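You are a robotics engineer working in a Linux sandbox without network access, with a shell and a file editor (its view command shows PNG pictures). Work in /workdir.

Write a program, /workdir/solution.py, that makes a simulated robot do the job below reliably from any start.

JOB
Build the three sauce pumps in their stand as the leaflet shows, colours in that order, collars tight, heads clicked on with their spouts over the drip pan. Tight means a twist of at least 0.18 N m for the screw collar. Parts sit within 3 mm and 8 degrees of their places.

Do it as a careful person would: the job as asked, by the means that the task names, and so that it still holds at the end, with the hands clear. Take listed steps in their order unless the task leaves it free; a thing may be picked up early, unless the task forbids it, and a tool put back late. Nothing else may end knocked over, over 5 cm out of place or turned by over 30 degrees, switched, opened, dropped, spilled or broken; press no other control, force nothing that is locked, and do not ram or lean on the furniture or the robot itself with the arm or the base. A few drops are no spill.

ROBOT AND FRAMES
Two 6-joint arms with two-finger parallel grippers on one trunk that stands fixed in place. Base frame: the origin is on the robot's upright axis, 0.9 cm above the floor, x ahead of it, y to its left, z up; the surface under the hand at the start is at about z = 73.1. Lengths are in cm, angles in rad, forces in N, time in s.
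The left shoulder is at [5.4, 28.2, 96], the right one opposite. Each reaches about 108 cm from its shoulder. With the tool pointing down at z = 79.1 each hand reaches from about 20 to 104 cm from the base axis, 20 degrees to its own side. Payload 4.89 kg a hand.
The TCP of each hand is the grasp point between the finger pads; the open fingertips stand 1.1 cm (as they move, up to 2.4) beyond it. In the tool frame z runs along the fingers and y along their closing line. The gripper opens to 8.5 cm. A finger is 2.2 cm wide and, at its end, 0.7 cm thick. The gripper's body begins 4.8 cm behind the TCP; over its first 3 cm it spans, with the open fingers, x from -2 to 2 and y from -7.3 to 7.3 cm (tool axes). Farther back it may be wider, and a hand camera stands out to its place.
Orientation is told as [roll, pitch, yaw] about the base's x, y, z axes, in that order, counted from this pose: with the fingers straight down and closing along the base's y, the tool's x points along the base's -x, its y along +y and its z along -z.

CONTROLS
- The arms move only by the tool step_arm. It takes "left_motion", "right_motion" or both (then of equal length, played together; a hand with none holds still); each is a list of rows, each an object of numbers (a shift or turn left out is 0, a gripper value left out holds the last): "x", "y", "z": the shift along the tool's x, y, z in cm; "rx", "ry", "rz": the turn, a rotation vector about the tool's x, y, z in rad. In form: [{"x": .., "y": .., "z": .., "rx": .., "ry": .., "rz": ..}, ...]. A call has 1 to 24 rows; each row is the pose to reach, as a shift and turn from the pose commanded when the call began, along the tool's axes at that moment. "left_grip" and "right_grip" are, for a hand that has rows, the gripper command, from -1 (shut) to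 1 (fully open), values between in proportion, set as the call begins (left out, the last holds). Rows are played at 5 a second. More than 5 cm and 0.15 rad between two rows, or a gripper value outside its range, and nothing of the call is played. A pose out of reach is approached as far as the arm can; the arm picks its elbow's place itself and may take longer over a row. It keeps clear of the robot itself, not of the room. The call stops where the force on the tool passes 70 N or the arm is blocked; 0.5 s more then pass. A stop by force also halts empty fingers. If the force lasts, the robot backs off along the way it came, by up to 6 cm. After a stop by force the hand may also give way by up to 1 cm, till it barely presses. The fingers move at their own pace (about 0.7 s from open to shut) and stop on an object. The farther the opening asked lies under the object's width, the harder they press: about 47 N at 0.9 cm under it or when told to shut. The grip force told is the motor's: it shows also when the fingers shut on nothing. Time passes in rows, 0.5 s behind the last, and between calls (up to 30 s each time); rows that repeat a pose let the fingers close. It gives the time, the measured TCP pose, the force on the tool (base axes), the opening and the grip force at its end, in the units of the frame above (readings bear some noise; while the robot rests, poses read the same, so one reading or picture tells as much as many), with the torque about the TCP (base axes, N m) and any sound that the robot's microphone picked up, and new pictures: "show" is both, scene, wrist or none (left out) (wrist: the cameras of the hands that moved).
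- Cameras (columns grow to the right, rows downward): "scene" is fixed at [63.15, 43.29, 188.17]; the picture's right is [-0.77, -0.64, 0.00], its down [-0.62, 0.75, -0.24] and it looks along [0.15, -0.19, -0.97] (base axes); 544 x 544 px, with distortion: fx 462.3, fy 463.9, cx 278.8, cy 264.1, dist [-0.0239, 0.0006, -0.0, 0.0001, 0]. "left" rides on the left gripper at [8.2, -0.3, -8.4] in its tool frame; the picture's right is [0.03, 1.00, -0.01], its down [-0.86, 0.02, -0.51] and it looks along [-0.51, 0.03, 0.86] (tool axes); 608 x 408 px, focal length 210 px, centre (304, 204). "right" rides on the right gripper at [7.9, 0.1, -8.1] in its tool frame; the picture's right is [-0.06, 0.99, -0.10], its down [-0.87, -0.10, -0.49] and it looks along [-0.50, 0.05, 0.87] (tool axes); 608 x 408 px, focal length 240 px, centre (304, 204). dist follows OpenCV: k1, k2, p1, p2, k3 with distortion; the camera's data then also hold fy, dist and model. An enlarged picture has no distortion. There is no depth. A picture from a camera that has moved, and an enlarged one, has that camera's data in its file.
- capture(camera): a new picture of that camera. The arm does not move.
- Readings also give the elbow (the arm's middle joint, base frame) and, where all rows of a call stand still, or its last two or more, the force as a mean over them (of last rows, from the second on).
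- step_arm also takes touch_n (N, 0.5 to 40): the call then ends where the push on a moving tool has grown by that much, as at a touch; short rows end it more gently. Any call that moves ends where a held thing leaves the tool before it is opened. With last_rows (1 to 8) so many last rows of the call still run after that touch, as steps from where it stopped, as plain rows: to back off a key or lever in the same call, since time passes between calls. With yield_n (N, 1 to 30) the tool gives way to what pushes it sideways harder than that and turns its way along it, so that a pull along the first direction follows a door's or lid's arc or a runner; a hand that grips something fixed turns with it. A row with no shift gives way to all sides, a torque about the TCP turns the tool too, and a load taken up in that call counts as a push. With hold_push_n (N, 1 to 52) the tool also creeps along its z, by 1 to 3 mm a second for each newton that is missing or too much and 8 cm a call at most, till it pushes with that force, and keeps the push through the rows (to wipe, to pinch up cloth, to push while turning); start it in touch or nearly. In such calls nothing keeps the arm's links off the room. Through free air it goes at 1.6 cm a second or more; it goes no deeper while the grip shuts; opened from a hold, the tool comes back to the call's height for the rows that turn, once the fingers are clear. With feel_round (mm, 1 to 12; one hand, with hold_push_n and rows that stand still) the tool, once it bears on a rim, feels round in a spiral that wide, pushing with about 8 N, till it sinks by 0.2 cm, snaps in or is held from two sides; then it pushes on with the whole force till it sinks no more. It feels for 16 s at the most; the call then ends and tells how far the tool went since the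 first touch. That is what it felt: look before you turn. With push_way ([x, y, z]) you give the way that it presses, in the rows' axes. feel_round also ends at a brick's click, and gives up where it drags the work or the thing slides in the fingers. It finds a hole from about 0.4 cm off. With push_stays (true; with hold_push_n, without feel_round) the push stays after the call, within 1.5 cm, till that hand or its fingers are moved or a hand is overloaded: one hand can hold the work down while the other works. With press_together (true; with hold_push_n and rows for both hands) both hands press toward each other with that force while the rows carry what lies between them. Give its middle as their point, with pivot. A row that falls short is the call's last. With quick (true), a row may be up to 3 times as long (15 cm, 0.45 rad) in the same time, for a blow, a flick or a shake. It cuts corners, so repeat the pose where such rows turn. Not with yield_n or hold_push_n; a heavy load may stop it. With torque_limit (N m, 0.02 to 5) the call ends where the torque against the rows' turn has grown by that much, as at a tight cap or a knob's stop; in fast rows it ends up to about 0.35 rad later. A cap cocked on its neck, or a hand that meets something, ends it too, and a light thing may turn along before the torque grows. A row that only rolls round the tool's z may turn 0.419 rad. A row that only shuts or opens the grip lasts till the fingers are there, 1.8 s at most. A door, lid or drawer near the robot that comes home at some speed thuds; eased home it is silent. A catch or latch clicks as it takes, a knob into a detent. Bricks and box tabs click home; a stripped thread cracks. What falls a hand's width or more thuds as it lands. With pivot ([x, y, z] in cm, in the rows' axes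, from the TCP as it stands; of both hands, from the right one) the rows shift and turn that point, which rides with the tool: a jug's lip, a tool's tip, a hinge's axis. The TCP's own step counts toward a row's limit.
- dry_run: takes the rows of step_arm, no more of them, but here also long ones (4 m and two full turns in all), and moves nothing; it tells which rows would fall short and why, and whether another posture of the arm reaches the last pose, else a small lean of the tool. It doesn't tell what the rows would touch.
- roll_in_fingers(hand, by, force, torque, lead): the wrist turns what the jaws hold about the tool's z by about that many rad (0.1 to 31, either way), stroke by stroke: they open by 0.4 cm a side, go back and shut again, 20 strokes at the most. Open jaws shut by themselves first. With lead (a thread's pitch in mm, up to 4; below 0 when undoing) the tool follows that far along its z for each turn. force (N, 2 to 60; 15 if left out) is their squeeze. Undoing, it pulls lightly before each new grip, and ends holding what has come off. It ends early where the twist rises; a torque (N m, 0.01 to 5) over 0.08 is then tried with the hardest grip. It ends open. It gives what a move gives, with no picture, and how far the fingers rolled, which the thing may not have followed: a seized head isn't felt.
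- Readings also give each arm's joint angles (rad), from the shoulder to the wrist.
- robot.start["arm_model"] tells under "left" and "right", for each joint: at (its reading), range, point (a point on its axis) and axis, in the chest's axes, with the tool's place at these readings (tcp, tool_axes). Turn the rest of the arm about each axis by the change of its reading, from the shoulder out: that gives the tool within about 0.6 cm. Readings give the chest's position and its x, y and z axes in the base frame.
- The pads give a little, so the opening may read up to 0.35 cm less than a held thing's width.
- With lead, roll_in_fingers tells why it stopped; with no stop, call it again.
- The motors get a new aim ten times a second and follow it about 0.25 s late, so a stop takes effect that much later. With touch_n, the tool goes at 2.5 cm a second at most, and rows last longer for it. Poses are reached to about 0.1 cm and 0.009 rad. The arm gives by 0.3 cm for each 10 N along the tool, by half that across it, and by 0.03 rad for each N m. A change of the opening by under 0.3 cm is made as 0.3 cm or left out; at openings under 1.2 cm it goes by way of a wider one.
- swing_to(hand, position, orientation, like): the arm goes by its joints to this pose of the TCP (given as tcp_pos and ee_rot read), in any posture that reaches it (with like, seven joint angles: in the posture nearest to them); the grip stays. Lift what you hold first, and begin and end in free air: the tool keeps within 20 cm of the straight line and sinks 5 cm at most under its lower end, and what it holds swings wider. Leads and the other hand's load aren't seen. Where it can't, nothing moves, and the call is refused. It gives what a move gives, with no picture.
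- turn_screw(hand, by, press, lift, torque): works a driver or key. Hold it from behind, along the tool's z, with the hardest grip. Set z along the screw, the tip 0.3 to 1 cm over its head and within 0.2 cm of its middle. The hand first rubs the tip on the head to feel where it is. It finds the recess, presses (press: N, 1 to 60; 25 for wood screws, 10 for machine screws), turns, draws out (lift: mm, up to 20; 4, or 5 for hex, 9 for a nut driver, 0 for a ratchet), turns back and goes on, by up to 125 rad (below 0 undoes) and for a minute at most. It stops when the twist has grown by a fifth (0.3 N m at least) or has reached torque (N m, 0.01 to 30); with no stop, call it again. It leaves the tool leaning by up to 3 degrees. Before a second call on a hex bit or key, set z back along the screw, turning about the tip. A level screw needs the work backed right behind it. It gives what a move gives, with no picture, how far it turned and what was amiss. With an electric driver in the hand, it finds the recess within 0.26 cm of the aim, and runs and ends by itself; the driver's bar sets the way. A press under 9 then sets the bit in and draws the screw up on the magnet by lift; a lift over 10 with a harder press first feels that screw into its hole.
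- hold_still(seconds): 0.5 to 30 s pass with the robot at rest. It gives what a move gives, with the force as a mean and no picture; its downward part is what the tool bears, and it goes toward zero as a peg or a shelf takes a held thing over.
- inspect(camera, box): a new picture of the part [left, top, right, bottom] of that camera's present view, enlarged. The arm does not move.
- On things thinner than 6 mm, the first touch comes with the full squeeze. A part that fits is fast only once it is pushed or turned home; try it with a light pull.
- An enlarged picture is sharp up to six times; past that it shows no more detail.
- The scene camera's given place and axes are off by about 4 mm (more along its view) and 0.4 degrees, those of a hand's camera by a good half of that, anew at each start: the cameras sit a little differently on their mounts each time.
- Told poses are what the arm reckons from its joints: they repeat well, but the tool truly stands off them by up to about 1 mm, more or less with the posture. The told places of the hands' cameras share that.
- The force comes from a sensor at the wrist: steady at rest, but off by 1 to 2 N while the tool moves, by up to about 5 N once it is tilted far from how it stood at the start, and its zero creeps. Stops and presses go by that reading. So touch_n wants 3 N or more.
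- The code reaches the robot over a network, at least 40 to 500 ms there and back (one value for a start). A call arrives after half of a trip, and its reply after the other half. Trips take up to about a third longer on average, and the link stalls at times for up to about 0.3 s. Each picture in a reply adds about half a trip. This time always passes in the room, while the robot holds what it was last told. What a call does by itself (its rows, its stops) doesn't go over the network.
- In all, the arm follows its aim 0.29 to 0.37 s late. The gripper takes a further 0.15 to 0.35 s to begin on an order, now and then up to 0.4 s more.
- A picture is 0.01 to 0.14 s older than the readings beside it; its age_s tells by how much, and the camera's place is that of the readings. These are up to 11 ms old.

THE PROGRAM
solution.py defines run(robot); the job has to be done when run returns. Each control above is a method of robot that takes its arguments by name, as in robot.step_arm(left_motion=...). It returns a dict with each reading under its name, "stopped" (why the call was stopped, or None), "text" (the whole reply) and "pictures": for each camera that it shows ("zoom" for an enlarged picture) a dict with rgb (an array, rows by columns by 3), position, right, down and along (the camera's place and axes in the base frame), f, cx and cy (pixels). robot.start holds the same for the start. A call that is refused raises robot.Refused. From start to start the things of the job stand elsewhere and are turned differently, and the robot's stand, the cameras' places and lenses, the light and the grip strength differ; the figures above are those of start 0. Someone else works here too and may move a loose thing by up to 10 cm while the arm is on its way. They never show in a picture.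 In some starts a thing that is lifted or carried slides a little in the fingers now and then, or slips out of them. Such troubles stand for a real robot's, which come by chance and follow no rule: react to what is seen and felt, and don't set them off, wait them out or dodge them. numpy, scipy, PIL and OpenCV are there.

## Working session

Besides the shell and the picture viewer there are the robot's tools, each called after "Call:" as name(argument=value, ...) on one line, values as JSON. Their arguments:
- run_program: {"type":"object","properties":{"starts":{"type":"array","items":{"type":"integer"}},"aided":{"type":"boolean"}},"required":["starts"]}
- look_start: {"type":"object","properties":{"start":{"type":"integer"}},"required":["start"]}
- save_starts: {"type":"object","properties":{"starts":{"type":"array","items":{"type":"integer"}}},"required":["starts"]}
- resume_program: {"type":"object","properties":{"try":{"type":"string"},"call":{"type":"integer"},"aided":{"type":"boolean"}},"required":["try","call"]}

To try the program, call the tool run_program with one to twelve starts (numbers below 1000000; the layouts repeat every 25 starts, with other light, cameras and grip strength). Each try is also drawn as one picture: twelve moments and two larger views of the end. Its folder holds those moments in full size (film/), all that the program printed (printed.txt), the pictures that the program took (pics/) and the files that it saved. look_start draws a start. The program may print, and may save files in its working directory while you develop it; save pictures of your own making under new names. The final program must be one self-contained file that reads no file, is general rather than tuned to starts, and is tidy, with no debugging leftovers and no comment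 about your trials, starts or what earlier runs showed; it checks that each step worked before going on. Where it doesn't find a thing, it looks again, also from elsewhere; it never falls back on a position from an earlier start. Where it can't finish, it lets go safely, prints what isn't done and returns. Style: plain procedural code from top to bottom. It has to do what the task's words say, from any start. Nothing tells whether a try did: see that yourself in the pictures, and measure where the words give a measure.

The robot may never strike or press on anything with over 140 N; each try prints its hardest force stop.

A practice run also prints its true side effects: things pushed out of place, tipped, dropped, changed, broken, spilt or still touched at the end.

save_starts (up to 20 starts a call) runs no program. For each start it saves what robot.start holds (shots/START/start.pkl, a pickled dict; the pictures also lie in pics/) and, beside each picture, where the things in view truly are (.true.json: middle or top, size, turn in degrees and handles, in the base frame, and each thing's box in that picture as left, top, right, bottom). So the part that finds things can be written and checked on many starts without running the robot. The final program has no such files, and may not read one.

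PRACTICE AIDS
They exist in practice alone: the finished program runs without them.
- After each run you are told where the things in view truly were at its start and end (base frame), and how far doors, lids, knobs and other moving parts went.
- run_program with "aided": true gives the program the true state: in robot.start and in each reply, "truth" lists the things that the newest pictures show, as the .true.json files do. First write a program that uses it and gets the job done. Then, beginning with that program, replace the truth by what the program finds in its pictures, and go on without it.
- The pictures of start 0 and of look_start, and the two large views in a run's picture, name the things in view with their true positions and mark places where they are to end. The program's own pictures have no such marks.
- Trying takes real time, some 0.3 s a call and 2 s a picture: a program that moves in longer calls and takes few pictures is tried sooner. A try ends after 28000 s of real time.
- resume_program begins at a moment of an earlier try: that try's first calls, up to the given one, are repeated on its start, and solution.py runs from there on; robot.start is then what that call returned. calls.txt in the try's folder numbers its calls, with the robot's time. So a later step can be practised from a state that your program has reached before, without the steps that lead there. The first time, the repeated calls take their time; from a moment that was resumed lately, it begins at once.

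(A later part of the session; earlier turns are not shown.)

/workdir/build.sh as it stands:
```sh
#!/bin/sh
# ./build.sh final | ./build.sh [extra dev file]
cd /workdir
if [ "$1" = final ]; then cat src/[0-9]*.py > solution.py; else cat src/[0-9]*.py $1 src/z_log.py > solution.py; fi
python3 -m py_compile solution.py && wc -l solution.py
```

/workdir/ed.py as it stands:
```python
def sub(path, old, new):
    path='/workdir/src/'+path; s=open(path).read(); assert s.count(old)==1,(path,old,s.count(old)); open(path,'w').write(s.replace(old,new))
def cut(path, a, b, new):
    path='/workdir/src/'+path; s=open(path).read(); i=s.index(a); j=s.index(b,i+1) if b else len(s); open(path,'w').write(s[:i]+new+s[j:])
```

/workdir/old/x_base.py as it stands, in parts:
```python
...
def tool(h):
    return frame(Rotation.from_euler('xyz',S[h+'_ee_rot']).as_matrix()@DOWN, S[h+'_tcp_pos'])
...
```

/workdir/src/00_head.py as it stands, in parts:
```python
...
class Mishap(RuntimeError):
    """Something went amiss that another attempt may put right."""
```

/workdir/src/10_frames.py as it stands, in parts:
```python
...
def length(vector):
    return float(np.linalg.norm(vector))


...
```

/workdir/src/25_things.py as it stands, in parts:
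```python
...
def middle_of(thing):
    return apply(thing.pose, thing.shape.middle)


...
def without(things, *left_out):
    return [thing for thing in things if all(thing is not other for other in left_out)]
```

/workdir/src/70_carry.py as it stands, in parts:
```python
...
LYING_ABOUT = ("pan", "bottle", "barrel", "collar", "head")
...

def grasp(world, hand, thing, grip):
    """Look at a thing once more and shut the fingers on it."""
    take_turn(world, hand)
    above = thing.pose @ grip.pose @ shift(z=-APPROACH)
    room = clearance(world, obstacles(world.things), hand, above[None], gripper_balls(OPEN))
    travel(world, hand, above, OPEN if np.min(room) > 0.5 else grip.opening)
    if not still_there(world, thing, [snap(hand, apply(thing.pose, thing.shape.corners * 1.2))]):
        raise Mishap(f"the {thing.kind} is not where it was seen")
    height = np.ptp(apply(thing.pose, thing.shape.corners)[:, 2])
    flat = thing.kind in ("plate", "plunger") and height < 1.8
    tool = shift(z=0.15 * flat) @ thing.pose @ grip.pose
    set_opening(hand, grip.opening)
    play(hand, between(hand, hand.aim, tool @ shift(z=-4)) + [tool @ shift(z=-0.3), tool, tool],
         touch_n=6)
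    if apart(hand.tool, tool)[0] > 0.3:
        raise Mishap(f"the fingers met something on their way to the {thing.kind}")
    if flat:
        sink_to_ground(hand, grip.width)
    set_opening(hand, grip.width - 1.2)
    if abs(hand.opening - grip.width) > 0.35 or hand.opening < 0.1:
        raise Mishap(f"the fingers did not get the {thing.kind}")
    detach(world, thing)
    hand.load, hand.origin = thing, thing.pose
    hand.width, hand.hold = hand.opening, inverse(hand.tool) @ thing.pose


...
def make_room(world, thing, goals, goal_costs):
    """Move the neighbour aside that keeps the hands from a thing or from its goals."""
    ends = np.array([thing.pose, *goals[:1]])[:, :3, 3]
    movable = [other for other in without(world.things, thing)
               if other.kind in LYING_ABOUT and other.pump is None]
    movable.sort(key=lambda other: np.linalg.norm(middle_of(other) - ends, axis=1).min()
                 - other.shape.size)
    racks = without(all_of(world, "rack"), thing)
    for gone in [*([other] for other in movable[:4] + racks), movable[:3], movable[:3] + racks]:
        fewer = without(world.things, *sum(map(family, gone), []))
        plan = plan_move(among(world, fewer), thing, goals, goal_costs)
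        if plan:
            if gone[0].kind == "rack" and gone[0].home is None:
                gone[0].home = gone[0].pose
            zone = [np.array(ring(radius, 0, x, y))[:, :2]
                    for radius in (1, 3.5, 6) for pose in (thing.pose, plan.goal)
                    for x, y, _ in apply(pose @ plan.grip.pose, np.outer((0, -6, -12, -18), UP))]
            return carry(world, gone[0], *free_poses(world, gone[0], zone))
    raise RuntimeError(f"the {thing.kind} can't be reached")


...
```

```bash
cd /workdir; cat src/80_job.py
```

```text
# ----------------------------------------------------------------------------
# Building a part in
# ----------------------------------------------------------------------------

def line_up(world, hand, goal):
    """Hold a part over its place and measure both; give the tool's pose with the part home.

    A part that would hide its counterpart from the camera is held a little aside.
    """
    part, holder = hand.load, holder_of(world, hand.load)
    depth = STEPS[part.kind][2] * world.scale
    for _ in range(3):
        before = goal @ inverse(hand.hold)
        mouth = apply(goal, box(-4, 4, -4, 4, min(depth - 3, 0), depth))
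        ahead = unit(before[:2, 0])
        lead = ((before @ hand.mount)[:2, 3] - goal[:2, 3]) @ ahead
        aside = min(0.6 * lead - 4, 0) * ahead * (part.kind in ("collar", "head"))
        picture, known = hover(world, hand, shift(*aside) @ goal, depth + 3, [mouth]), holder.pose
        if refit(holder, [picture], world.things, IN_PLACE) < 0.3:
            place(holder, known)
            raise Mishap(f"the {holder.kind} is not seen under the {part.kind}", stand_of(world))
        keep_level(holder, known)
        goal = place_of(world, part, goal)
        distance, angle = apart(before, goal @ inverse(hand.hold))
        if distance < 0.3 and angle < 0.04:
            break
    return goal @ inverse(hand.hold)


def lower_in(world, hand, tool):
    """Lower a part toward its place till it bears; a plate passes in front of the stand's wall."""
    depth = STEPS[hand.load.kind][2] * world.scale
    ahead = -0.35 * stand_of(world).pose[:3, 1] * (hand.load.kind == "plate")
    path = [hand.aim]
    for offset, step in ((ahead + (depth + 2) * UP, 0.5), (ahead + (depth + 0.35) * UP, 0.4),
                         ((depth + 0.35) * UP, 0.2), ((depth - 0.4) * UP, 0.1),
                         (0.4 * UP, 0.3), (-0.6 * UP, 0.1)):
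        path += between(hand, path[-1], shift(*offset) @ tool, step)
    play(hand, path[1:], touch_n=4)


def push(hand, force, sway=0.0, **feeling):
    """Push the load straight down with a force, going twice round a circle if it is to sway."""
    way = [float(part) for part in -hand.aim[2, :3]]
    circle = [shift(*point) @ hand.aim for point in ring(sway, 0, sides=9) if sway]
    poses = 2 * circle + [hand.aim] * (4 if sway else 8)
    play(hand, poses, hold_push_n=force, push_way=way, **feeling)


def twirl(hand, by, **limit):
    """Turn a collar along its thread till it stops or comes off; give how far it has sunk."""
    turned = 0.0
    for _ in range(3):
        note(hand, hand.robot.roll_in_fingers(hand=hand.name, by=by, force=25,
                                              lead=math.copysign(10 * PITCH, by), **limit))
        hand.aim = hand.tool
        turned += float(hand.reply["text"].partition("fingers rolled:")[2].split()[0])
        if "stopped:" in hand.reply["text"]:
            break
    return PITCH * turned / math.tau


def screw_on(world, hand):
    """Take the collar anew along its axis and turn it tight; back it off if it jams too high."""
    collar, hand.load = hand.load, None
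    seat, height = place_of(world, collar), height_of(world, collar)
    heading = yaw_of(hand.tool @ spin(z=math.pi / 2)) - math.pi / 2
    tool = shift(*seat[:3, 3]) @ spin(z=heading) @ DOWN
    for _ in range(3):
        set_opening(hand, hand.width + 0.8)
        move(hand, shift(z=height + 0.4 + fingertip(hand.width)) @ tool, 0.5)
        if height - twirl(hand, 20, torque=TWIST) < 0.4 and "torque asked" in hand.reply["text"]:
            place(collar, seat)
            return True
        twirl(hand, -8)
    return False


def drive_home(world, hand):
    """Push the held part in till it sinks no more or clicks, screw a collar tight, and let go."""
    part, clicks = hand.load, hand.clicks
    if part.kind == "pan":
        push(hand, 4, sway=0.3)
    for force in STEPS[part.kind][4][:1 if part.kind == "head" and part.fast else None]:
        for _ in range(6):
            before = height_of(world, part)
            push(hand, force)
            sinking = -0.5 < height_of(world, part) < before - 0.12
            if hand.clicks > clicks or not sinking:
                break
        if hand.clicks > clicks or (part.kind != "head" and height_of(world, part) < 0.2):
            break
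    if part.kind == "collar":
        part.fast = screw_on(world, hand)
    else:
        part.fast = part.fast or part.kind != "head" or hand.clicks > clicks
    release(hand)


def has_entered(world, part):
    """Whether a part stands straight in or on its counterpart."""
    off = inverse(place_of(world, part)) @ part.pose
    return (length(off[:2, 3]) < 0.4 and off[2, 2] > 0.99
            and -0.5 < off[2, 3] < STEPS[part.kind][2] * world.scale - 0.2)


def put_in(world, hand, goal):
    """Start a part into its counterpart, feeling for the opening if need be, and drive it home."""
    part = hand.load
    depth = STEPS[part.kind][2] * world.scale
    entered = {"pan": depth + 0.4, "plunger": depth - 0.4, "collar": THREAD + 0.5,
               "head": depth - 0.3}.get(part.kind, 0.5)
    if has_entered(world, part):
        straight = shift(z=height_of(world, part)) @ place_of(world, part)
        move(hand, straight @ inverse(hand.hold), touch_n=15)
        return drive_home(world, hand)
    lift(world, hand)
    for attempt in range(3):
        lower_in(world, hand, line_up(world, hand, goal))
        if height_of(world, part) > entered and part.kind != "plate":
            push(hand, min(STEPS[part.kind][4][0], 14))
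        if entered < height_of(world, part) < depth + 0.45:
            push(hand, min(STEPS[part.kind][4][0], 14), feel_round=2 + attempt)
        if height_of(world, part) < entered:
            return drive_home(world, hand)
        move(hand, shift(z=depth + 2 - height_of(world, part)) @ hand.aim, 0.5)
    raise Mishap(f"the {part.kind} does not go in")


def can_screw(hand, seats, stretch):
    """Whether a hand can stand straight over these seats of a collar with no more stretch."""
    return posture(hand, shift(z=9) @ seats @ DOWN).stretch < stretch


def build_in(world, part):
    for _ in range(ATTEMPTS):
        goals = alike_poses(part, place_of(world, part))
        hand_costs = [[0 if part.kind != "collar" or can_screw(hand, goals[0], 80.4) else np.inf]
                      for hand in world.hands]
        if advance(world, part, goals, hand_costs, put_in):
            return
    raise RuntimeError(f"a {part.kind} could not be put in")


def misplaced(world, parts):
    """Look at the stand from several sides; give the parts that are not at their places."""
    point = np.mean([apply(place_of(world, part), part.shape.corners.max(axis=0) * UP)
                     for part in parts], axis=0)
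    pictures = looks(world, point, 13, slants=(0.6, 0.8))
    wrong = []
    for part in parts:
        detach(world, part)
        last, seat = part.pose, place_of(world, part)
        place(part, seat)
        faint = part.kind in ("plunger", "collar")
        seen = refit(part, pictures, world.things, SEATED) > (0.3 if faint else 0.4)
        off = inverse(seat) @ part.pose
        if (seen and length(off[:2, 3]) < 0.4
                and abs(off[2, 3]) < (0.32 if part.kind == "pan" else 0.23)
                and length(turn_of(off)) < (0.06 if part.kind == "head" else 0.1)):
            keep_level(part, seat)
            holder_of(world, part).parts.append(part)
        else:
            place(part, part.pose if seen else last)
            wrong.append(part)
    return wrong


# ----------------------------------------------------------------------------
# The job
# ----------------------------------------------------------------------------

def building_site(world):
    """Where the stand should be, so that the fewest things need to be moved twice."""
    stand = stand_of(world)
    sites = np.array([shift(x, y, world.table) @ spin(z=-math.pi / 2)
                      for x in range(60, 90, 2) for y in range(-16, 40, 2)])
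    margin = np.array([inside_table(world, apply(site, stand.shape.corners)[:, :2]).min()
                       for site in sites])
    sites, costs = sites[margin > -1], 2 * ramp(margin[margin > -1], 12, -1) ** 2
    half = stand.shape.corners[:, :2].max(axis=0)
    for number, thing in enumerate(without(world.things, stand)):
        offsets = (footprint(thing) - sites[:, None, :2, 3]) @ sites[:, :2, :2]
        room = (np.abs(offsets) - half).max(axis=2).min(axis=1)
        price = 1 if thing.kind in LYING_ABOUT else 30
        costs += price * (room < 3) + 0.5 * ramp(room, 9, 3)
        if thing.kind in STEPS and thing.kind != "barrel":
            pump = world.order.index(thing.colour) if thing.colour else number % 3
            seats = sites @ shift(POCKETS[pump], *STEPS[thing.kind][:2])
            goals = shift(z=STEPS[thing.kind][2] - 3) @ seats[:, None] @ turns(
                KINDS[thing.kind][2] or 4)
            grips = grips_of(thing, MAKESHIFT)
            ways = (grip_costs(world, grips, goals.reshape(-1, 4, 4))
                    + grip_costs(world, grips, [thing.pose])).min(axis=2)
            ways = ways.reshape(len(sites), -1, 2).min(axis=1)
            if thing.kind == "collar":
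                able = np.transpose([can_screw(hand, seats, 79) for hand in world.hands])
                ways, costs = np.where(able, ways, np.inf), costs + 100 * ~able.any(axis=1)
            costs += np.minimum(ways.min(axis=1) / EXTRA_MOVE, price) * (room >= 3)
    return sites[np.argmin(costs)]


def clear_ground(world, thing, pose, shunned=()):
    """Move away what lies where a thing is to stand; small parts in turn make way for the pan."""
    grounds = [*shunned, footprint(thing, pose)]
    for other in without(world.things, thing, stand_of(world)):
        if cKDTree(grounds[-1]).query(footprint(other))[0].min() < 2.5:
            spots, costs = free_poses(world, other, grounds)
            if other.kind == "pan" and not plan_move(world, other, spots):
                large = without(world.things, *all_of(world, "head"), *all_of(world, "collar"))
                spots, costs = free_poses(among(world, large), other, grounds)
                for best in np.argsort(costs.ravel())[:1]:
                    clear_ground(world, other, spots[best], grounds)
                spots, costs = free_poses(world, other, grounds)
            carry(world, other, spots, costs)


def set_stand(world):
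    """Clear a site that the arms reach, set the stand there and measure it."""
    stand, site = stand_of(world), building_site(world)
    clear_ground(world, stand, site)
    carry(world, stand, site[None])
    for hand in world.hands[::-1]:
        calibrate(world, hand, stand)


def next_part(world, kind, pump):
    """The part of a kind for a pump: that of its colour, or the one that is easiest to take."""
    def difficulty(part):
        tree = obstacles(without(world.things, part))
        return grip_costs(world, grips_of(part, MAKESHIFT), [part.pose], tree).min()

    return min((part for part in all_of(world, kind)
                if part.pump is None and part.colour in (None, world.order[pump])), key=difficulty)


def do_step(world, kind):
    """Build in those parts of a kind that are missing; put right those that don't sit well."""
    for pump in (1,) if kind == "pan" else (0, 1, 2):
        if all(part.pump != pump for part in all_of(world, kind)):
            part = next_part(world, kind, pump)
            part.pump = pump
            build_in(world, part)
    for _ in range(4):
        parts = all_of(world, kind)
        wrong = misplaced(world, parts)
        wrong += [part for part in without(parts, *wrong) if not part.fast]
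        if not wrong:
            return
        print(f"a {kind} is not home; trying again")
        find_again(world, stand_of(world))
        for part in wrong:
            find_again(world, part)
            build_in(world, part)
    raise RuntimeError(f"a {kind} is not home")


def new_world(robot):
    hands = []
    for name, side in (("left", 1), ("right", -1)):
        hand = SimpleNamespace(robot=robot, name=name, side=side, load=None, clicks=0)
        note(hand, robot.start)
        shot = robot.capture(camera=name)["pictures"][name]
        axes = Rotation.from_matrix(np.transpose([shot["right"], shot["down"], shot["along"]]))
        hand.aim = hand.tool
        hand.mount = inverse(hand.tool) @ frame(axes.as_matrix(), shot["position"])
        hand.lens = make_picture(hand, shot)
        hands.append(hand)
    return SimpleNamespace(hands=hands, things=[], table=None, scale=0.96, border=None)


def clear_hands(world):
    """Put down what a hand still holds, and take both hands away from the work."""
    for hand in world.hands:
        if hand.load:
            give_up_load(world, hand)
    for hand in world.hands:
        take_turn(world, hand)


def prepare(world):
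    world.things = []
    survey(world)
    world.border = table_border(world)
    world.order = read_leaflet(world)


def finish_off(world):
    """Put back the rack if it had to be moved, and check once more the parts that can shift."""
    for rack in all_of(world, "rack"):
        if rack.home is not None:
            carry(world, rack, rack.home[None])
            rack.home = None
    for kind in ("pan", "head"):
        do_step(world, kind)


def persist(world, action, *details):
    """Do a stage of the job; if it fails, clear the hands and take it up again."""
    for _ in range(3):
        try:
            action(world, *details)
            return True
        except (RuntimeError, ValueError, cv2.error, world.hands[0].robot.Refused) as trouble:
            print(*trouble.args[:1])
        if action is not clear_hands:
            persist(world, clear_hands)
    return False


def run(robot):
    world = new_world(robot)
    stages = [("finding the parts", prepare), ("setting up the stand", set_stand)]
    stages += [(f"the step with the {kind}", do_step, kind) for kind in STEPS]
    stages += [("the last check", finish_off), ("clearing the hands", clear_hands)]
    while stages and persist(world, *stages[0][1:]):
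        stages.pop(0)
    if stages:
        print("Not done:", "; ".join(stage[0] for stage in stages))
    else:
        print("The three pumps are built.")
```

```bash
cd /workdir; cat src/60_look.py
```

```text
# ----------------------------------------------------------------------------
# Looking: the survey, the leaflet, and finding a thing again
# ----------------------------------------------------------------------------

COUNTS = {"bottle": 3, "pan": 1, "stand": 1, "rack": 1, "head": 3, "collar": 3}


def around(point, reach):
    return point[0] - reach, point[0] + reach, point[1] - reach, point[1] + reach


def snap(hand, points=None):
    """A picture from a hand's camera: its whole view, or enlarged around these points."""
    if points is not None:
        size = np.array(hand.lens.rgb.shape[1::-1])
        seen = apply(inverse(hand.tool @ hand.mount), points)
        pixels = np.clip(pixels_of(hand.lens, seen), 0, size)
        half = size / 2 * max(((np.ptp(pixels, axis=0) + 24) / size).max(), 0.22)
        if half[0] < 0.45 * size[0]:
            middle = np.clip((pixels.min(axis=0) + pixels.max(axis=0)) / 2, half, size - half)
            part = [int(value) for value in (*(middle - half), *(middle + half))]
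            reply = hand.robot.inspect(camera=hand.name, box=part)
            return make_picture(hand, reply["pictures"]["zoom"])
    return make_picture(hand, hand.robot.capture(camera=hand.name)["pictures"][hand.name])


def look_at(world, point, radius, distance=28.0, hands=None, earlier=(), slants=(0.15, 0.4, 0.7)):
    """Take a picture of what lies round a point, from a clear side unlike the earlier ones."""
    views = np.array([shift(*point) @ heading @ spin(y=slant) @ roll @ spin(y=0.3) @ DOWN
                      for heading in turns(12) for slant in slants for roll in turns(12)])
    tree = obstacles(world.things)
    best = (np.inf, None, None)
    for hand in hands or world.hands:
        tools = views @ shift(*-hand.mount[:3, 3] - distance * spin(y=-0.3)[:3, 2])
        eyes = (tools @ hand.mount)[:, :3, 3]
        sights = np.linspace(point + 3 * unit(eyes - point), eyes, 20, axis=1)
        cost = effort(hand, tools)
        cost += 0.02 * np.linalg.norm(tools[:, :3, 3] - hand.aim[:3, 3], axis=1)
        cost += 2 * ramp(tree.query(sights, distance_upper_bound=2)[0].min(axis=1), 2, 0)
        for picture in earlier:
            camera = camera_of(picture)
            cost += 2 * ramp(unit(eyes - point) @ unit(camera[:3, 3] - point), 0.85, 1)
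            cost += 1.5 * ramp(tools[:, :3, 1] @ picture.tool[:3, 1], -0.5, 1)
        cost[np.min(clearance(world, tree, hand, tools, gripper_balls(OPEN)), axis=0) < 2] = np.inf
        if cost.min() < best[0]:
            best = (cost.min(), hand, tools[cost.argmin()])
    _, hand, tool = best
    if hand is None:
        if distance > 55:
            raise RuntimeError("no hand gets a view of the place")
        return look_at(world, point, radius, distance + 10, hands, earlier, slants)
    take_turn(world, hand)
    travel(world, hand, tool, OPEN)
    return snap(hand, point + radius * np.concatenate([np.eye(3), -np.eye(3)]))


def sweep(world, rows):
    """Pictures of the whole table from high above it; rows are (x, z, tilt) of the tool."""
    pictures = []
    for hand, stations in zip(world.hands, ([68, 43, 18], [-32, -6])):
        for x, z, tilt in rows:
            for y in stations:
                if not move(hand, shift(x, y, z) @ spin(y=-tilt) @ DOWN, opening=OPEN):
                    raise RuntimeError(f"the {hand.name} arm was stopped in its survey")
                pictures.append(snap(hand))
            stations.reverse()
        move(hand, rest_pose(hand))
    return pictures


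def place_camera(hand):
    """Find where the camera sits on the hand, by the open fingers in its picture."""
    pads = SimpleNamespace(shape=pads_shape(hand.opening), pose=hand.tool, tint="any", parts=[])
    picture = snap(hand, apply(hand.tool, pads.shape.corners))
    picture.free[:] = 1
    told = hand.mount
    if fit(pads, [picture], leeway=FIXED, doubt=0.3, mount=(0.3, 0.3, 0.3, 0, 0, 0)) < 0.4:
        hand.mount = told


def find_table(world, pictures):
    """Get a first idea of the table's height, as that at which a bottle fits best."""
    trials = []
    for world.table in np.arange(71.5, 77, 1.0):
        for pose in candidates(world, "bottle", pictures, BENCH, 2):
            bottle = new_thing(world, "bottle", pose)
            share = match(world, bottle, pictures, leeway=UPRIGHT, growth=0.03, doubt=0.6)
            trials.append((share, bottle.pose[2, 3], bottle.shape.scale))
    share, world.table, world.scale = max(trials, default=(0, None, world.scale))
    return share > 0.45


def calibrate(world, hand, thing):
    """Trim the camera's axes, the table's height and the set's scale by four views of a thing."""
    for _ in range(3):
        pictures = []
        for distance in (34, 27, 31, 27):
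            pictures.append(look_at(world, middle_of(thing), min(thing.shape.size + 3, 13),
                                    distance, [hand], pictures))
        if all(still_there(world, thing, [picture], 0.3) for picture in pictures):
            break
        find_again(world, thing)
    else:
        raise RuntimeError(f"the {thing.kind} can't be measured")
    match(world, thing, pictures, leeway=UPRIGHT, growth=0.02, mount=ON_BRACKET)
    rise = shift(z=lowest(thing, thing.pose) - world.table)
    world.table, world.scale = lowest(thing, thing.pose), thing.shape.scale
    for other in without(world.things, thing, *all_of(world, "leaflet")):
        other.shape, other.pose = sized(other.shape, world.scale), rise @ other.pose


def looks(world, point, radius, count=2, **how):
    """Pictures of a place from several sides, by one hand."""
    pictures = [look_at(world, point, radius, **how)]
    while len(pictures) < count:
        pictures.append(
            look_at(world, point, radius, hands=[pictures[0].hand], earlier=pictures, **how))
    return pictures


def all_over():
    """Places (x, y) whose surroundings cover the bench."""
    return [np.array([x, y]) for x in np.arange(BENCH[0] + 12, BENCH[1] - 10, 19)
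            for y in np.arange(BENCH[2] + 14, BENCH[3], 28)]


def find_all(world, kind, count, pictures, area=BENCH, hue=None):
    """Find so many things of a kind; look closer where there is doubt, and at last everywhere."""
    found, hunches = search(world, kind, pictures, count, area, hue)
    hunches += [apply(rack.pose, (0, y, 1)) for rack in all_of(world, "rack") for y in (6, 12)]
    hunches += [np.append(spot, world.table) for spot in all_over()]
    for point in hunches:
        if len(found) < count:
            closer = looks(world, point, 15)
            found += search(world, kind, closer, count - len(found), around(point, 18), hue)[0]
    if len(found) < count:
        raise RuntimeError(f"a {kind} was not found")
    return found


def name_colours(world, parts, pictures):
    """Tell three coloured parts apart, by a closer look if need be."""
    hues = [hue_of(colours_of(world, part, pictures)) for part in parts]
    if not by_hue(hues):
        hues = [hue_of(colours_of(world, part, looks(world, middle_of(part), 12)))
                for part in parts]
    if not by_hue(hues):
        raise RuntimeError(f"the colours of the {parts[0].kind}s can't be told apart")
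    for part, hue, name in zip(parts, hues, by_hue(hues)):
        part.hue, part.colour = hue, name


def best_block(world, pictures, area):
    """The likeliest block with its three name plates, and how well the worst of them fits."""
    best = (0.0, None)
    for pose in candidates(world, "plates", pictures, area, 8):
        plates = new_thing(world, "plates", pose)
        fit(plates, pictures, world.things)
        block = new_thing(world, "block", plates.pose)
        block.parts = [new_thing(world, "plate", block.pose @ shift(0, y * world.scale, 0.53))
                       for y in SLOTS]
        trial = among(world, world.things + family(block))
        share = min([match(trial, plate, pictures) for plate in 2 * block.parts][3:])
        if share > best[0]:
            best = (share, block)
    return best


def find_plates(world, pictures):
    """Find the block with the name plates, and confirm it by a closer look."""
    block = best_block(world, pictures, BENCH)[1]
    for spot in ([block.pose[:2, 3]] * 2 if block else []) + all_over():
        closer = looks(world, np.append(spot, world.table + 3), 12, 3)
        share, block = best_block(world, closer, around(spot, 15))
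        if share > 0.42:
            world.things += family(block)
            plates, block.parts = block.parts, []
            refit(block, closer, world.things, IN_PLACE)
            block.parts = plates
            return name_colours(world, plates, closer)
    raise RuntimeError("the name plates were not found")


def survey(world):
    """Find everything on the table, and tell the coloured parts apart."""
    for hand in world.hands:
        move(hand, shift(z=max(108 - hand.aim[2, 3], 0)) @ hand.aim, opening=OPEN)
        move(hand, rest_pose(hand))
        place_camera(hand)
    pictures = sweep(world, [(68, 110, 0.0), (86, 108, 0.25)])
    if not find_table(world, pictures):
        pictures += sweep(world, [(60, 106, 0.0), (76, 106, 0.0)])
        if not find_table(world, pictures):
            raise RuntimeError("the table with the parts was not found")
    leaflet = find_all(world, "leaflet", 1, pictures)
    for hand, kind in zip(world.hands[::-1], ("head", "bottle")):
        calibrate(world, hand, min(find_all(world, kind, 2, pictures),
                                   key=lambda thing: apart(thing.pose, rest_pose(hand))[0]))
    world.things = leaflet
    for kind, count in COUNTS.items():
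        found = find_all(world, kind, count, pictures)
        if kind in ("bottle", "head"):
            name_colours(world, found, pictures)
        if kind == "rack":
            rack = found[0]
            rack.parts = [new_thing(world, "plunger", rack.pose @ shift(x * world.scale, 0, 0.48))
                          for x in RACK_HOLES]
            world.things += rack.parts
    find_plates(world, pictures)
    find_all(world, "barrel", 3, pictures)


def read_leaflet(world):
    """The colours from left to right, as the view from above and the bottles' step agree."""
    leaflet = all_of(world, "leaflet")[0]
    panels = ([(14.1, 7.5), (16.4, 7.5), (18.7, 7.5)], [(7.1, 21.2), (8.8, 20.6), (10.5, 20.0)])
    patch = np.mgrid[-0.5:0.6:0.1, -0.5:0.6:0.1, 0:1].reshape(3, -1).T
    pictures, readings = [], []
    for _ in range(4):
        point = apply(leaflet.pose @ SHEET, (12, 13, 0))
        pictures.append(look_at(world, point, 15, 38, earlier=pictures))
        match(world, leaflet, pictures[-1:])
        for panel in panels:
            pixels, weights = sightings(pictures[-1], np.array(
                [apply(leaflet.pose, leaflet.shape.scale * apply(SHEET @ shift(x, y), patch))
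                 for x, y in panel]))
            hues = [hue_of(colours) for colours in sample(pictures[-1].colours, pixels)]
            order = weights.min() > 0 and by_hue(hues)
            if order and order in readings:
                return order
            readings.append(order)
    raise RuntimeError("the leaflet could not be read")


def still_there(world, thing, pictures, enough=0.4):
    """Bring the known pose of a thing up to date; tell whether it is seen there, glare aside."""
    for picture in pictures:
        picture.free *= cv2.dilate(np.float32(picture.rgb.min(axis=2) < 240), np.ones((13, 13)))
    before = thing.pose
    level = np.abs(before[2, :3]).max() > 0.9999
    share = refit(thing, pictures, world.things, ON_TABLE if level else LOOSE)
    if share * max(colouring(world, thing, pictures), 0.72) > enough:
        if level:
            keep_level(thing, before)
        return True
    place(thing, before)
    return False


def rate_poses(world, thing, poses, pictures):
    """Fit a thing from each of these poses; give (share, pose) for the fits that could be true."""
    rated, leeway = [], FREE if thing.kind in STEPS else ON_TABLE
    for pose in poses:
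        if thing.kind == "pan" and pose[2, 2] < 0:
            pose = pose @ shift(*2 * thing.shape.middle) @ DOWN
        place(thing, pose)
        share = match(world, thing, pictures, leeway=leeway, doubt=0.3)
        sunk = lowest(thing, thing.pose) < world.table - 0.3 - 0.03 * thing.shape.size
        rivals = [other for other in world.things if share < 0.68 or other.tint == thing.tint]
        if share > 0.3 and not sunk and not overlaps(among(world, rivals), thing):
            rated.append((share, thing.pose))
    return rated


def turn_name_up(world, plate, pictures):
    """Make the pose of a plate agree with its lettering, which runs along its upper edge."""
    band = np.mgrid[-2:2.01:0.1, 0:1, 2.7:3.61:0.1].reshape(3, -1).T * world.scale
    poses = [plate.pose, plate.pose @ shift(z=4.2 * world.scale) @ spin(y=math.pi)]
    flicker = np.zeros(2)
    for picture in pictures:
        facing = abs(unit(camera_of(picture)[:3, 3] - middle_of(plate)) @ plate.pose[:3, 1])
        pixels, weights = sightings(picture, np.array([apply(pose, band) for pose in poses]))
        slopes = np.linalg.norm([sample(slope, pixels) for slope in picture.slopes], axis=(0, 3))
        flicker += facing * np.median(slopes * weights, axis=1)
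    place(plate, poses[flicker.argmax()])


def glimpses(world, thing, guesses, pictures, area):
    """The (share, pose) of each place in an area where a thing may lie, the likeliest first."""
    trial, rest = twin(thing), among(world, without(world.things, *family(thing)))
    scene = among(world, rest.things + family(trial))
    poses = guesses + nooks(world, thing) + candidates(rest, thing.kind, pictures, area, 20)
    rated, distinct = rate_poses(scene, trial, poses, pictures), []
    if thing.kind in STEPS and all(share < 0.76 for share, _ in rated):
        poses = tumbled(rest, thing, pictures, area, guesses + [pose for _, pose in rated])
        rated += rate_poses(scene, trial, poses, pictures)
    for share, pose in sorted(rated, key=lambda pair: -pair[0]):
        if all(length(apply(pose - other, thing.shape.middle)) > 4 for _, other in distinct):
            distinct.append((share, pose))
    return distinct


def locate(world, thing, guesses, pictures, area):
    """Find a thing in an area, however it lies, and confirm that by a closer look."""
    for _, pose in glimpses(world, thing, guesses, pictures, area)[:3]:
        trial = twin(thing)
        place(trial, pose)
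        closer = looks(among(world, without(world.things, thing) + family(trial)),
                       middle_of(trial), thing.shape.size + 2, 3, distance=24, slants=(0.4, 0.7))
        for share, better in glimpses(world, thing, [pose], closer, around(middle_of(trial), 4)):
            if share > 0.4:
                place(thing, better)
                if thing.kind == "plate":
                    turn_name_up(world, thing, closer)
                settle(world, thing)
                return True
    return False


def find_again(world, thing, guesses=()):
    """Search for a thing that may have moved: where it was, along its way, and then all over."""
    guesses = [thing.pose, *guesses]
    spots = [apply(pose, thing.shape.middle)[:2] for pose in guesses]
    for spot in spots + sorted(all_over(), key=lambda spot: length(spot - spots[0])):
        pictures = looks(among(world, without(world.things, thing)),
                         np.append(spot, world.table + 3), 18, 3, distance=32)
        for holder in world.things:
            if (holder.pump is None and any(part is thing for part in holder.parts)
                    and not still_there(world, holder, pictures)):
                return find_again(world, holder)
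        detach(world, thing)
        if locate(world, thing, guesses, pictures, around(spot, 22)):
            return None
    raise RuntimeError(f"a {thing.kind} is lost")
```

```bash
cd /workdir; cp -r src old/src_ctx8; cat > /tmp/e.py <<'EOF'
from ed import *
sub('70_carry.py', '''def grasp(world, hand, thing, grip):
''', '''def loose_parts(world):
    return [part for part in world.things if part.kind in LYING_ABOUT and part.pump is None]


def grasp(world, hand, thing, grip):
''')
sub('70_carry.py', '''        raise Mishap(f"the fingers met something on their way to the {thing.kind}")
''', '''        near = [part for part in without(loose_parts(world), thing) if thing.misses
                and length(middle_of(part) - tool[:3, 3]) < part.shape.size + 6]
        raise Mishap(f"the fingers met something on their way to the {thing.kind}", *near)
''')
sub('70_carry.py', '''    movable = [other for other in without(world.things, thing)
               if other.kind in LYING_ABOUT and other.pump is None]
''', '''    movable = without(loose_parts(world), thing)
''')
EOF
PYTHONPATH=. python3 /tmp/e.py; ./build.sh final; cat src/z_log.py | head -100; cat src/x1.py
```

```text
2170 solution.py

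# ---- development harness: logging, overlays, checkpoints (never part of the final file) ----
import pickle, time, os, traceback
np.set_printoptions(suppress=True, linewidth=200, precision=2)
_D = SimpleNamespace(calls=0, clock=0, log=None, world=None, n=0, raw=[], depth=0)
def LOG(*a):
    print('%d@%.0f' % (_D.calls, _D.clock), *a, file=_D.log, flush=True)
def _p(T):
    return '%s t%.0f y%.0f' % (T[:3, 3].round(2), math.degrees(math.acos(np.clip(T[2, 2], -1, 1))), math.degrees(yaw_of(T)))
def _nm(t): return getattr(t, 'kind', 'pads') + ((getattr(t, 'colour', None) or '')[:1].upper())
class _Robot:
    def __init__(s, r): s.r = r; s.start = r.start; s.Refused = r.Refused
    def __getattr__(s, n):
        def call(**k):
            r = getattr(s.r, n)(**k); _D.calls += 1; _D.clock = r.get('clock', _D.clock); _D.last = r
            if n not in ('capture', 'inspect'):
                ex = [l for l in r['text'].split('\n') if not l.startswith(('left_', 'right_', 'chest', 'clock', 'left joints', 'right joints'))]
                h = k.get('hand') or ('left' if 'left_motion' in k else 'right')
                g = {a: b for a, b in k.items() if not a.endswith(('_motion', '_grip'))}
                ex = [l for l in ex if 'as much as was asked' not in l]
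                if ex: LOG('   ~', g, r[h + '_tcp_pos'], 'F', r[h + '_contact_force'], 'M', r[h + '_ft_torque'], 'w', r[h + '_grip_width'], ' | '.join(ex))
            return r
        return call
def _wrap(name, after=None, before=None):
    f = globals().get(name)
    if not f: return
    def g(*a, **k):
        b = before(*a, **k) if before else None
        t0 = time.process_time(); r = f(*a, **k); _D.dt = time.process_time() - t0
        if after: after(r, b, *a, **k)
        return r
    globals()[name] = g
def _pic(r, b, hand, shot):
    r.call = _D.calls
    _D.raw.append(dict(call=_D.calls, hand=hand.name, tool=hand.tool, w=hand.opening, mount=hand.mount, **{k: shot[k] for k in ('f', 'cx', 'cy')}))
def _refit(r, b, thing, pictures, others, play, pivot=None):
    _D.depth -= 1; _fit(r, b, thing, pictures, others, pivot=pivot, leeway=play)
def _fit(r, b, thing, pictures, others=(), *a, **k):
    if _D.depth: return
    d = apply(thing.pose, thing.shape.middle) - apply(b, thing.shape.middle)
    if k.get('pivot') is not None: d = d @ k['pivot'][:3, :3]
    LOG('  held' if k.get('pivot') is not None else '  seat' if k.get('leeway') is SEATED else '  fit', _nm(thing), '%.2f' % r, 'd', d.round(2), '%.1fdeg' % math.degrees(apart(b, thing.pose)[1]), _p(thing.pose), *(['hue %.2f/%.2f' % (hue_of(colours_of(_D.world, thing, pictures)), thing.hue)] if getattr(thing, 'hue', None) is not None else []))
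    _D.raw.append(dict(fit=_nm(thing), calls=[p.call for p in pictures], pose=thing.pose, before=b, scale=thing.shape.scale, mount=pictures[0].hand.mount, share=r, held=k.get('pivot') is not None, play=k.get('leeway'), others=[(o.kind, o.pose) for o in others if o is not thing]))
    for pic in pictures[-2:]:
      if not hasattr(pic, 'drawn'): pic.drawn = (255 * (pic.rgb / 255.) ** .75).astype(np.uint8)
      v = edges_in_view(thing, pic, others)
      for (x, y), rim in zip(v.pixels, v.rim): cv2.circle(pic.drawn, (int(x * 16), int(y * 16)), 12, (0, 255, 0) if rim else (0, 160, 255), -1, cv2.LINE_AA, 4)
      cv2.imwrite('o%03d.jpg' % pic.call, pic.drawn[..., ::-1], [cv2.IMWRITE_JPEG_QUALITY, 80])
def _in(*a, **k): _D.depth += 1
def _searched(r, b, world, kind, pictures, *a, **k):
    s = [(_p(t.pose), round(match(world, t, pictures, leeway=FIXED, doubt=.03), 2)) for t in r[0]]; _D.depth -= 1
    LOG('search', kind, '%.0fs' % _D.dt, *s, ('doubt', r[1]) if r[1] else '')
def _table(r, b, world, *a): _D.depth -= 1; LOG('table', r, world.table, world.scale)
def _plan(r, b, world, thing, *a, **k):
    LOG('PLAN', _nm(thing), '%.0fs' % _D.dt, _p(thing.pose), *((r.hand.name, 'w%.1f' % r.grip.width, 'take', _p(thing.pose @ r.grip.pose), 'leave', _p(r.goal @ r.grip.pose), '' if r.final else 'VIA') if r else ['NONE']))
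def CHECK(world, tag):
    strip = lambda o, bad: {k: v for k, v in vars(o).items() if k not in bad}
    pickle.dump(dict(calls=_D.calls, world=strip(world, ('hands', 'things')), hands=[strip(h, ('robot', 'lens', 'reply')) for h in world.hands],
                     things=[dict(strip(t, ('shape',)), scale=t.shape.scale, parts=[[o is p for o in world.things].index(True) for p in t.parts]) for t in world.things]), open('c%03d.pkl' % _D.calls, 'wb'))
    LOG('== checkpoint', tag)
def RESTORE(robot, path):
    c = pickle.load(open(path, 'rb')); _D.calls = c['calls']; world = new_world(robot); vars(world).update(c['world'])
    for h, d in zip(world.hands, c['hands']): vars(h).update(d)
    for d in c['things']: world.things.append(SimpleNamespace(shape=sized(design(d['kind']), d.pop('scale')), **d))
    for t in world.things: t.parts = [world.things[i] for i in t.parts]
    return world
_wrap('refit', _refit, lambda t, *a, **k: (_in(), t.pose)[1])
_wrap('make_picture', _pic); _wrap('fit', _fit, lambda t, *a, **k: t.pose); _wrap('search', _searched, _in); _wrap('find_table', _table, _in); _wrap('plan_move', _plan)
def _bb(r, b, *a): _D.depth -= 1; LOG('block %.2f' % r[0], r[1] and _p(r[1].pose))
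def _bp(r, b, w, t, poses, pics, area):
    _D.depth -= 1; LOG('  glimpses', ['%.2f' % s for s, _ in r]); u = twin(t); place(u, r[0][1] if r else t.pose); _fit(r[0][0] if r else 0, u.pose, u, pics, without(w.things, t))
_wrap('best_block', _bb, _in); _wrap('glimpses', _bp, _in)
_wrap('turn_name_up', lambda r, b, w, t, p: LOG('  name up', t.pose[:3, 2]))
_wrap('read_leaflet', lambda r, b, w: LOG('order', r)); _wrap('building_site', lambda r, b, w: LOG('site', _p(r)))
_wrap('calibrate', lambda r, b, w, h, t: LOG('CAL', h.name, t.kind, 'table %.2f scale %.4f' % (w.table, w.scale), (h.mount @ inverse(b))[:3, 3], turn_of(h.mount @ inverse(b)) * 1e3), lambda w, h, t: h.mount)
def print(*a, _print=print, **k):
    _print(*a, **k) if k else LOG('PRINT', *a)
_wrap('grasp', lambda r, b, w, h, t, g: LOG('  grasped w %.2f/%.2f' % (h.opening, g.width)))
_wrap('give_up_load', None, lambda w, h: LOG('   state', _p(h.tool), 'F', h.force, 'M', h.reply[h.name + '_ft_torque'], 'w', h.opening, (h.reply['stopped'] or '')[:30]))
_wrap('sink_to_ground', lambda r, b, h, w: LOG('  sunk %.2f' % (h.tool[2, 3] - b + .15)), lambda h, w: h.tool[2, 3])
_wrap('lower_in', lambda r, b, w, h, t: LOG('  lowered', _nm(h.load), '%.2f' % height_of(w, h.load)))
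_wrap('push', lambda r, b, h, f, **k: LOG('  pushed', f, k or '', '%.2f' % height_of(_D.world, h.load), 'F%.0f' % h.force[2], 'clicks', h.clicks))
def _chk(w, kind='stand'):
    h = w.hands[1]; move(h, h.aim); CHECK(w, kind)
_wrap('do_step', None, _chk); _wrap('set_stand', None, _chk)
_wrap('find_again', lambda r, b, w, t, *a: LOG('found again', _nm(t), _p(t.pose)), lambda w, t, *a: LOG('FIND AGAIN', _nm(t)))
_wrap('new_world', lambda r, b, *a: setattr(_D, 'world', r))
_run = run
def run(robot):
    _D.log = open('log.txt', 'w')
    try: _run(_Robot(robot))
    except Exception: LOG('CRASH', ' < '.join('%s:%d' % (f.name, f.lineno) for f in traceback.extract_tb(__import__('sys').exc_info()[2])[::-1] if f.name != 'g'), traceback.format_exc().split('\n')[-2])
    finally: pickle.dump(_D.raw, open('raw.pkl', 'wb')); LOG('cpu %.0f' % time.process_time())

# dev: let go of loads at random moments of a carry
_R = SimpleNamespace(rng=None, n={}, p=0.25)
_travel0, _play0 = travel, play
def travel(world, hand, goal, opening=None):
    global play
    if _R.rng is None: _R.rng = np.random.default_rng(int(hand.robot.start['left_tcp_pos'][0] * 1000 + world.table * 1e4))
    L = hand.load
    if L and L.kind not in ('stand', 'rack') and apart(hand.aim, goal)[0] > 5 and not _R.n.get(id(L)) and _R.rng.random() < _R.p:
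        _R.n[id(L)] = 1
        def play(hand, poses, opening=None):
            k = max(2, int(len(poses) * _R.rng.random() ** 1.3) - 2)
            _play0(hand, poses[:k]); LOG('DROP', _nm(L), '%d/%d' % (k, len(poses)), _p(L.pose), 'h%.1f' % (lowest(L, L.pose) - world.table))
            hand.load = None; _play0(hand, poses[k:k + 4], min(hand.width + 1.5, OPEN)); place(L, hand.tool @ hand.hold)
            raise Mishap('dropped')
    try: return _travel0(world, hand, goal, opening)
    finally: play = _play0
```

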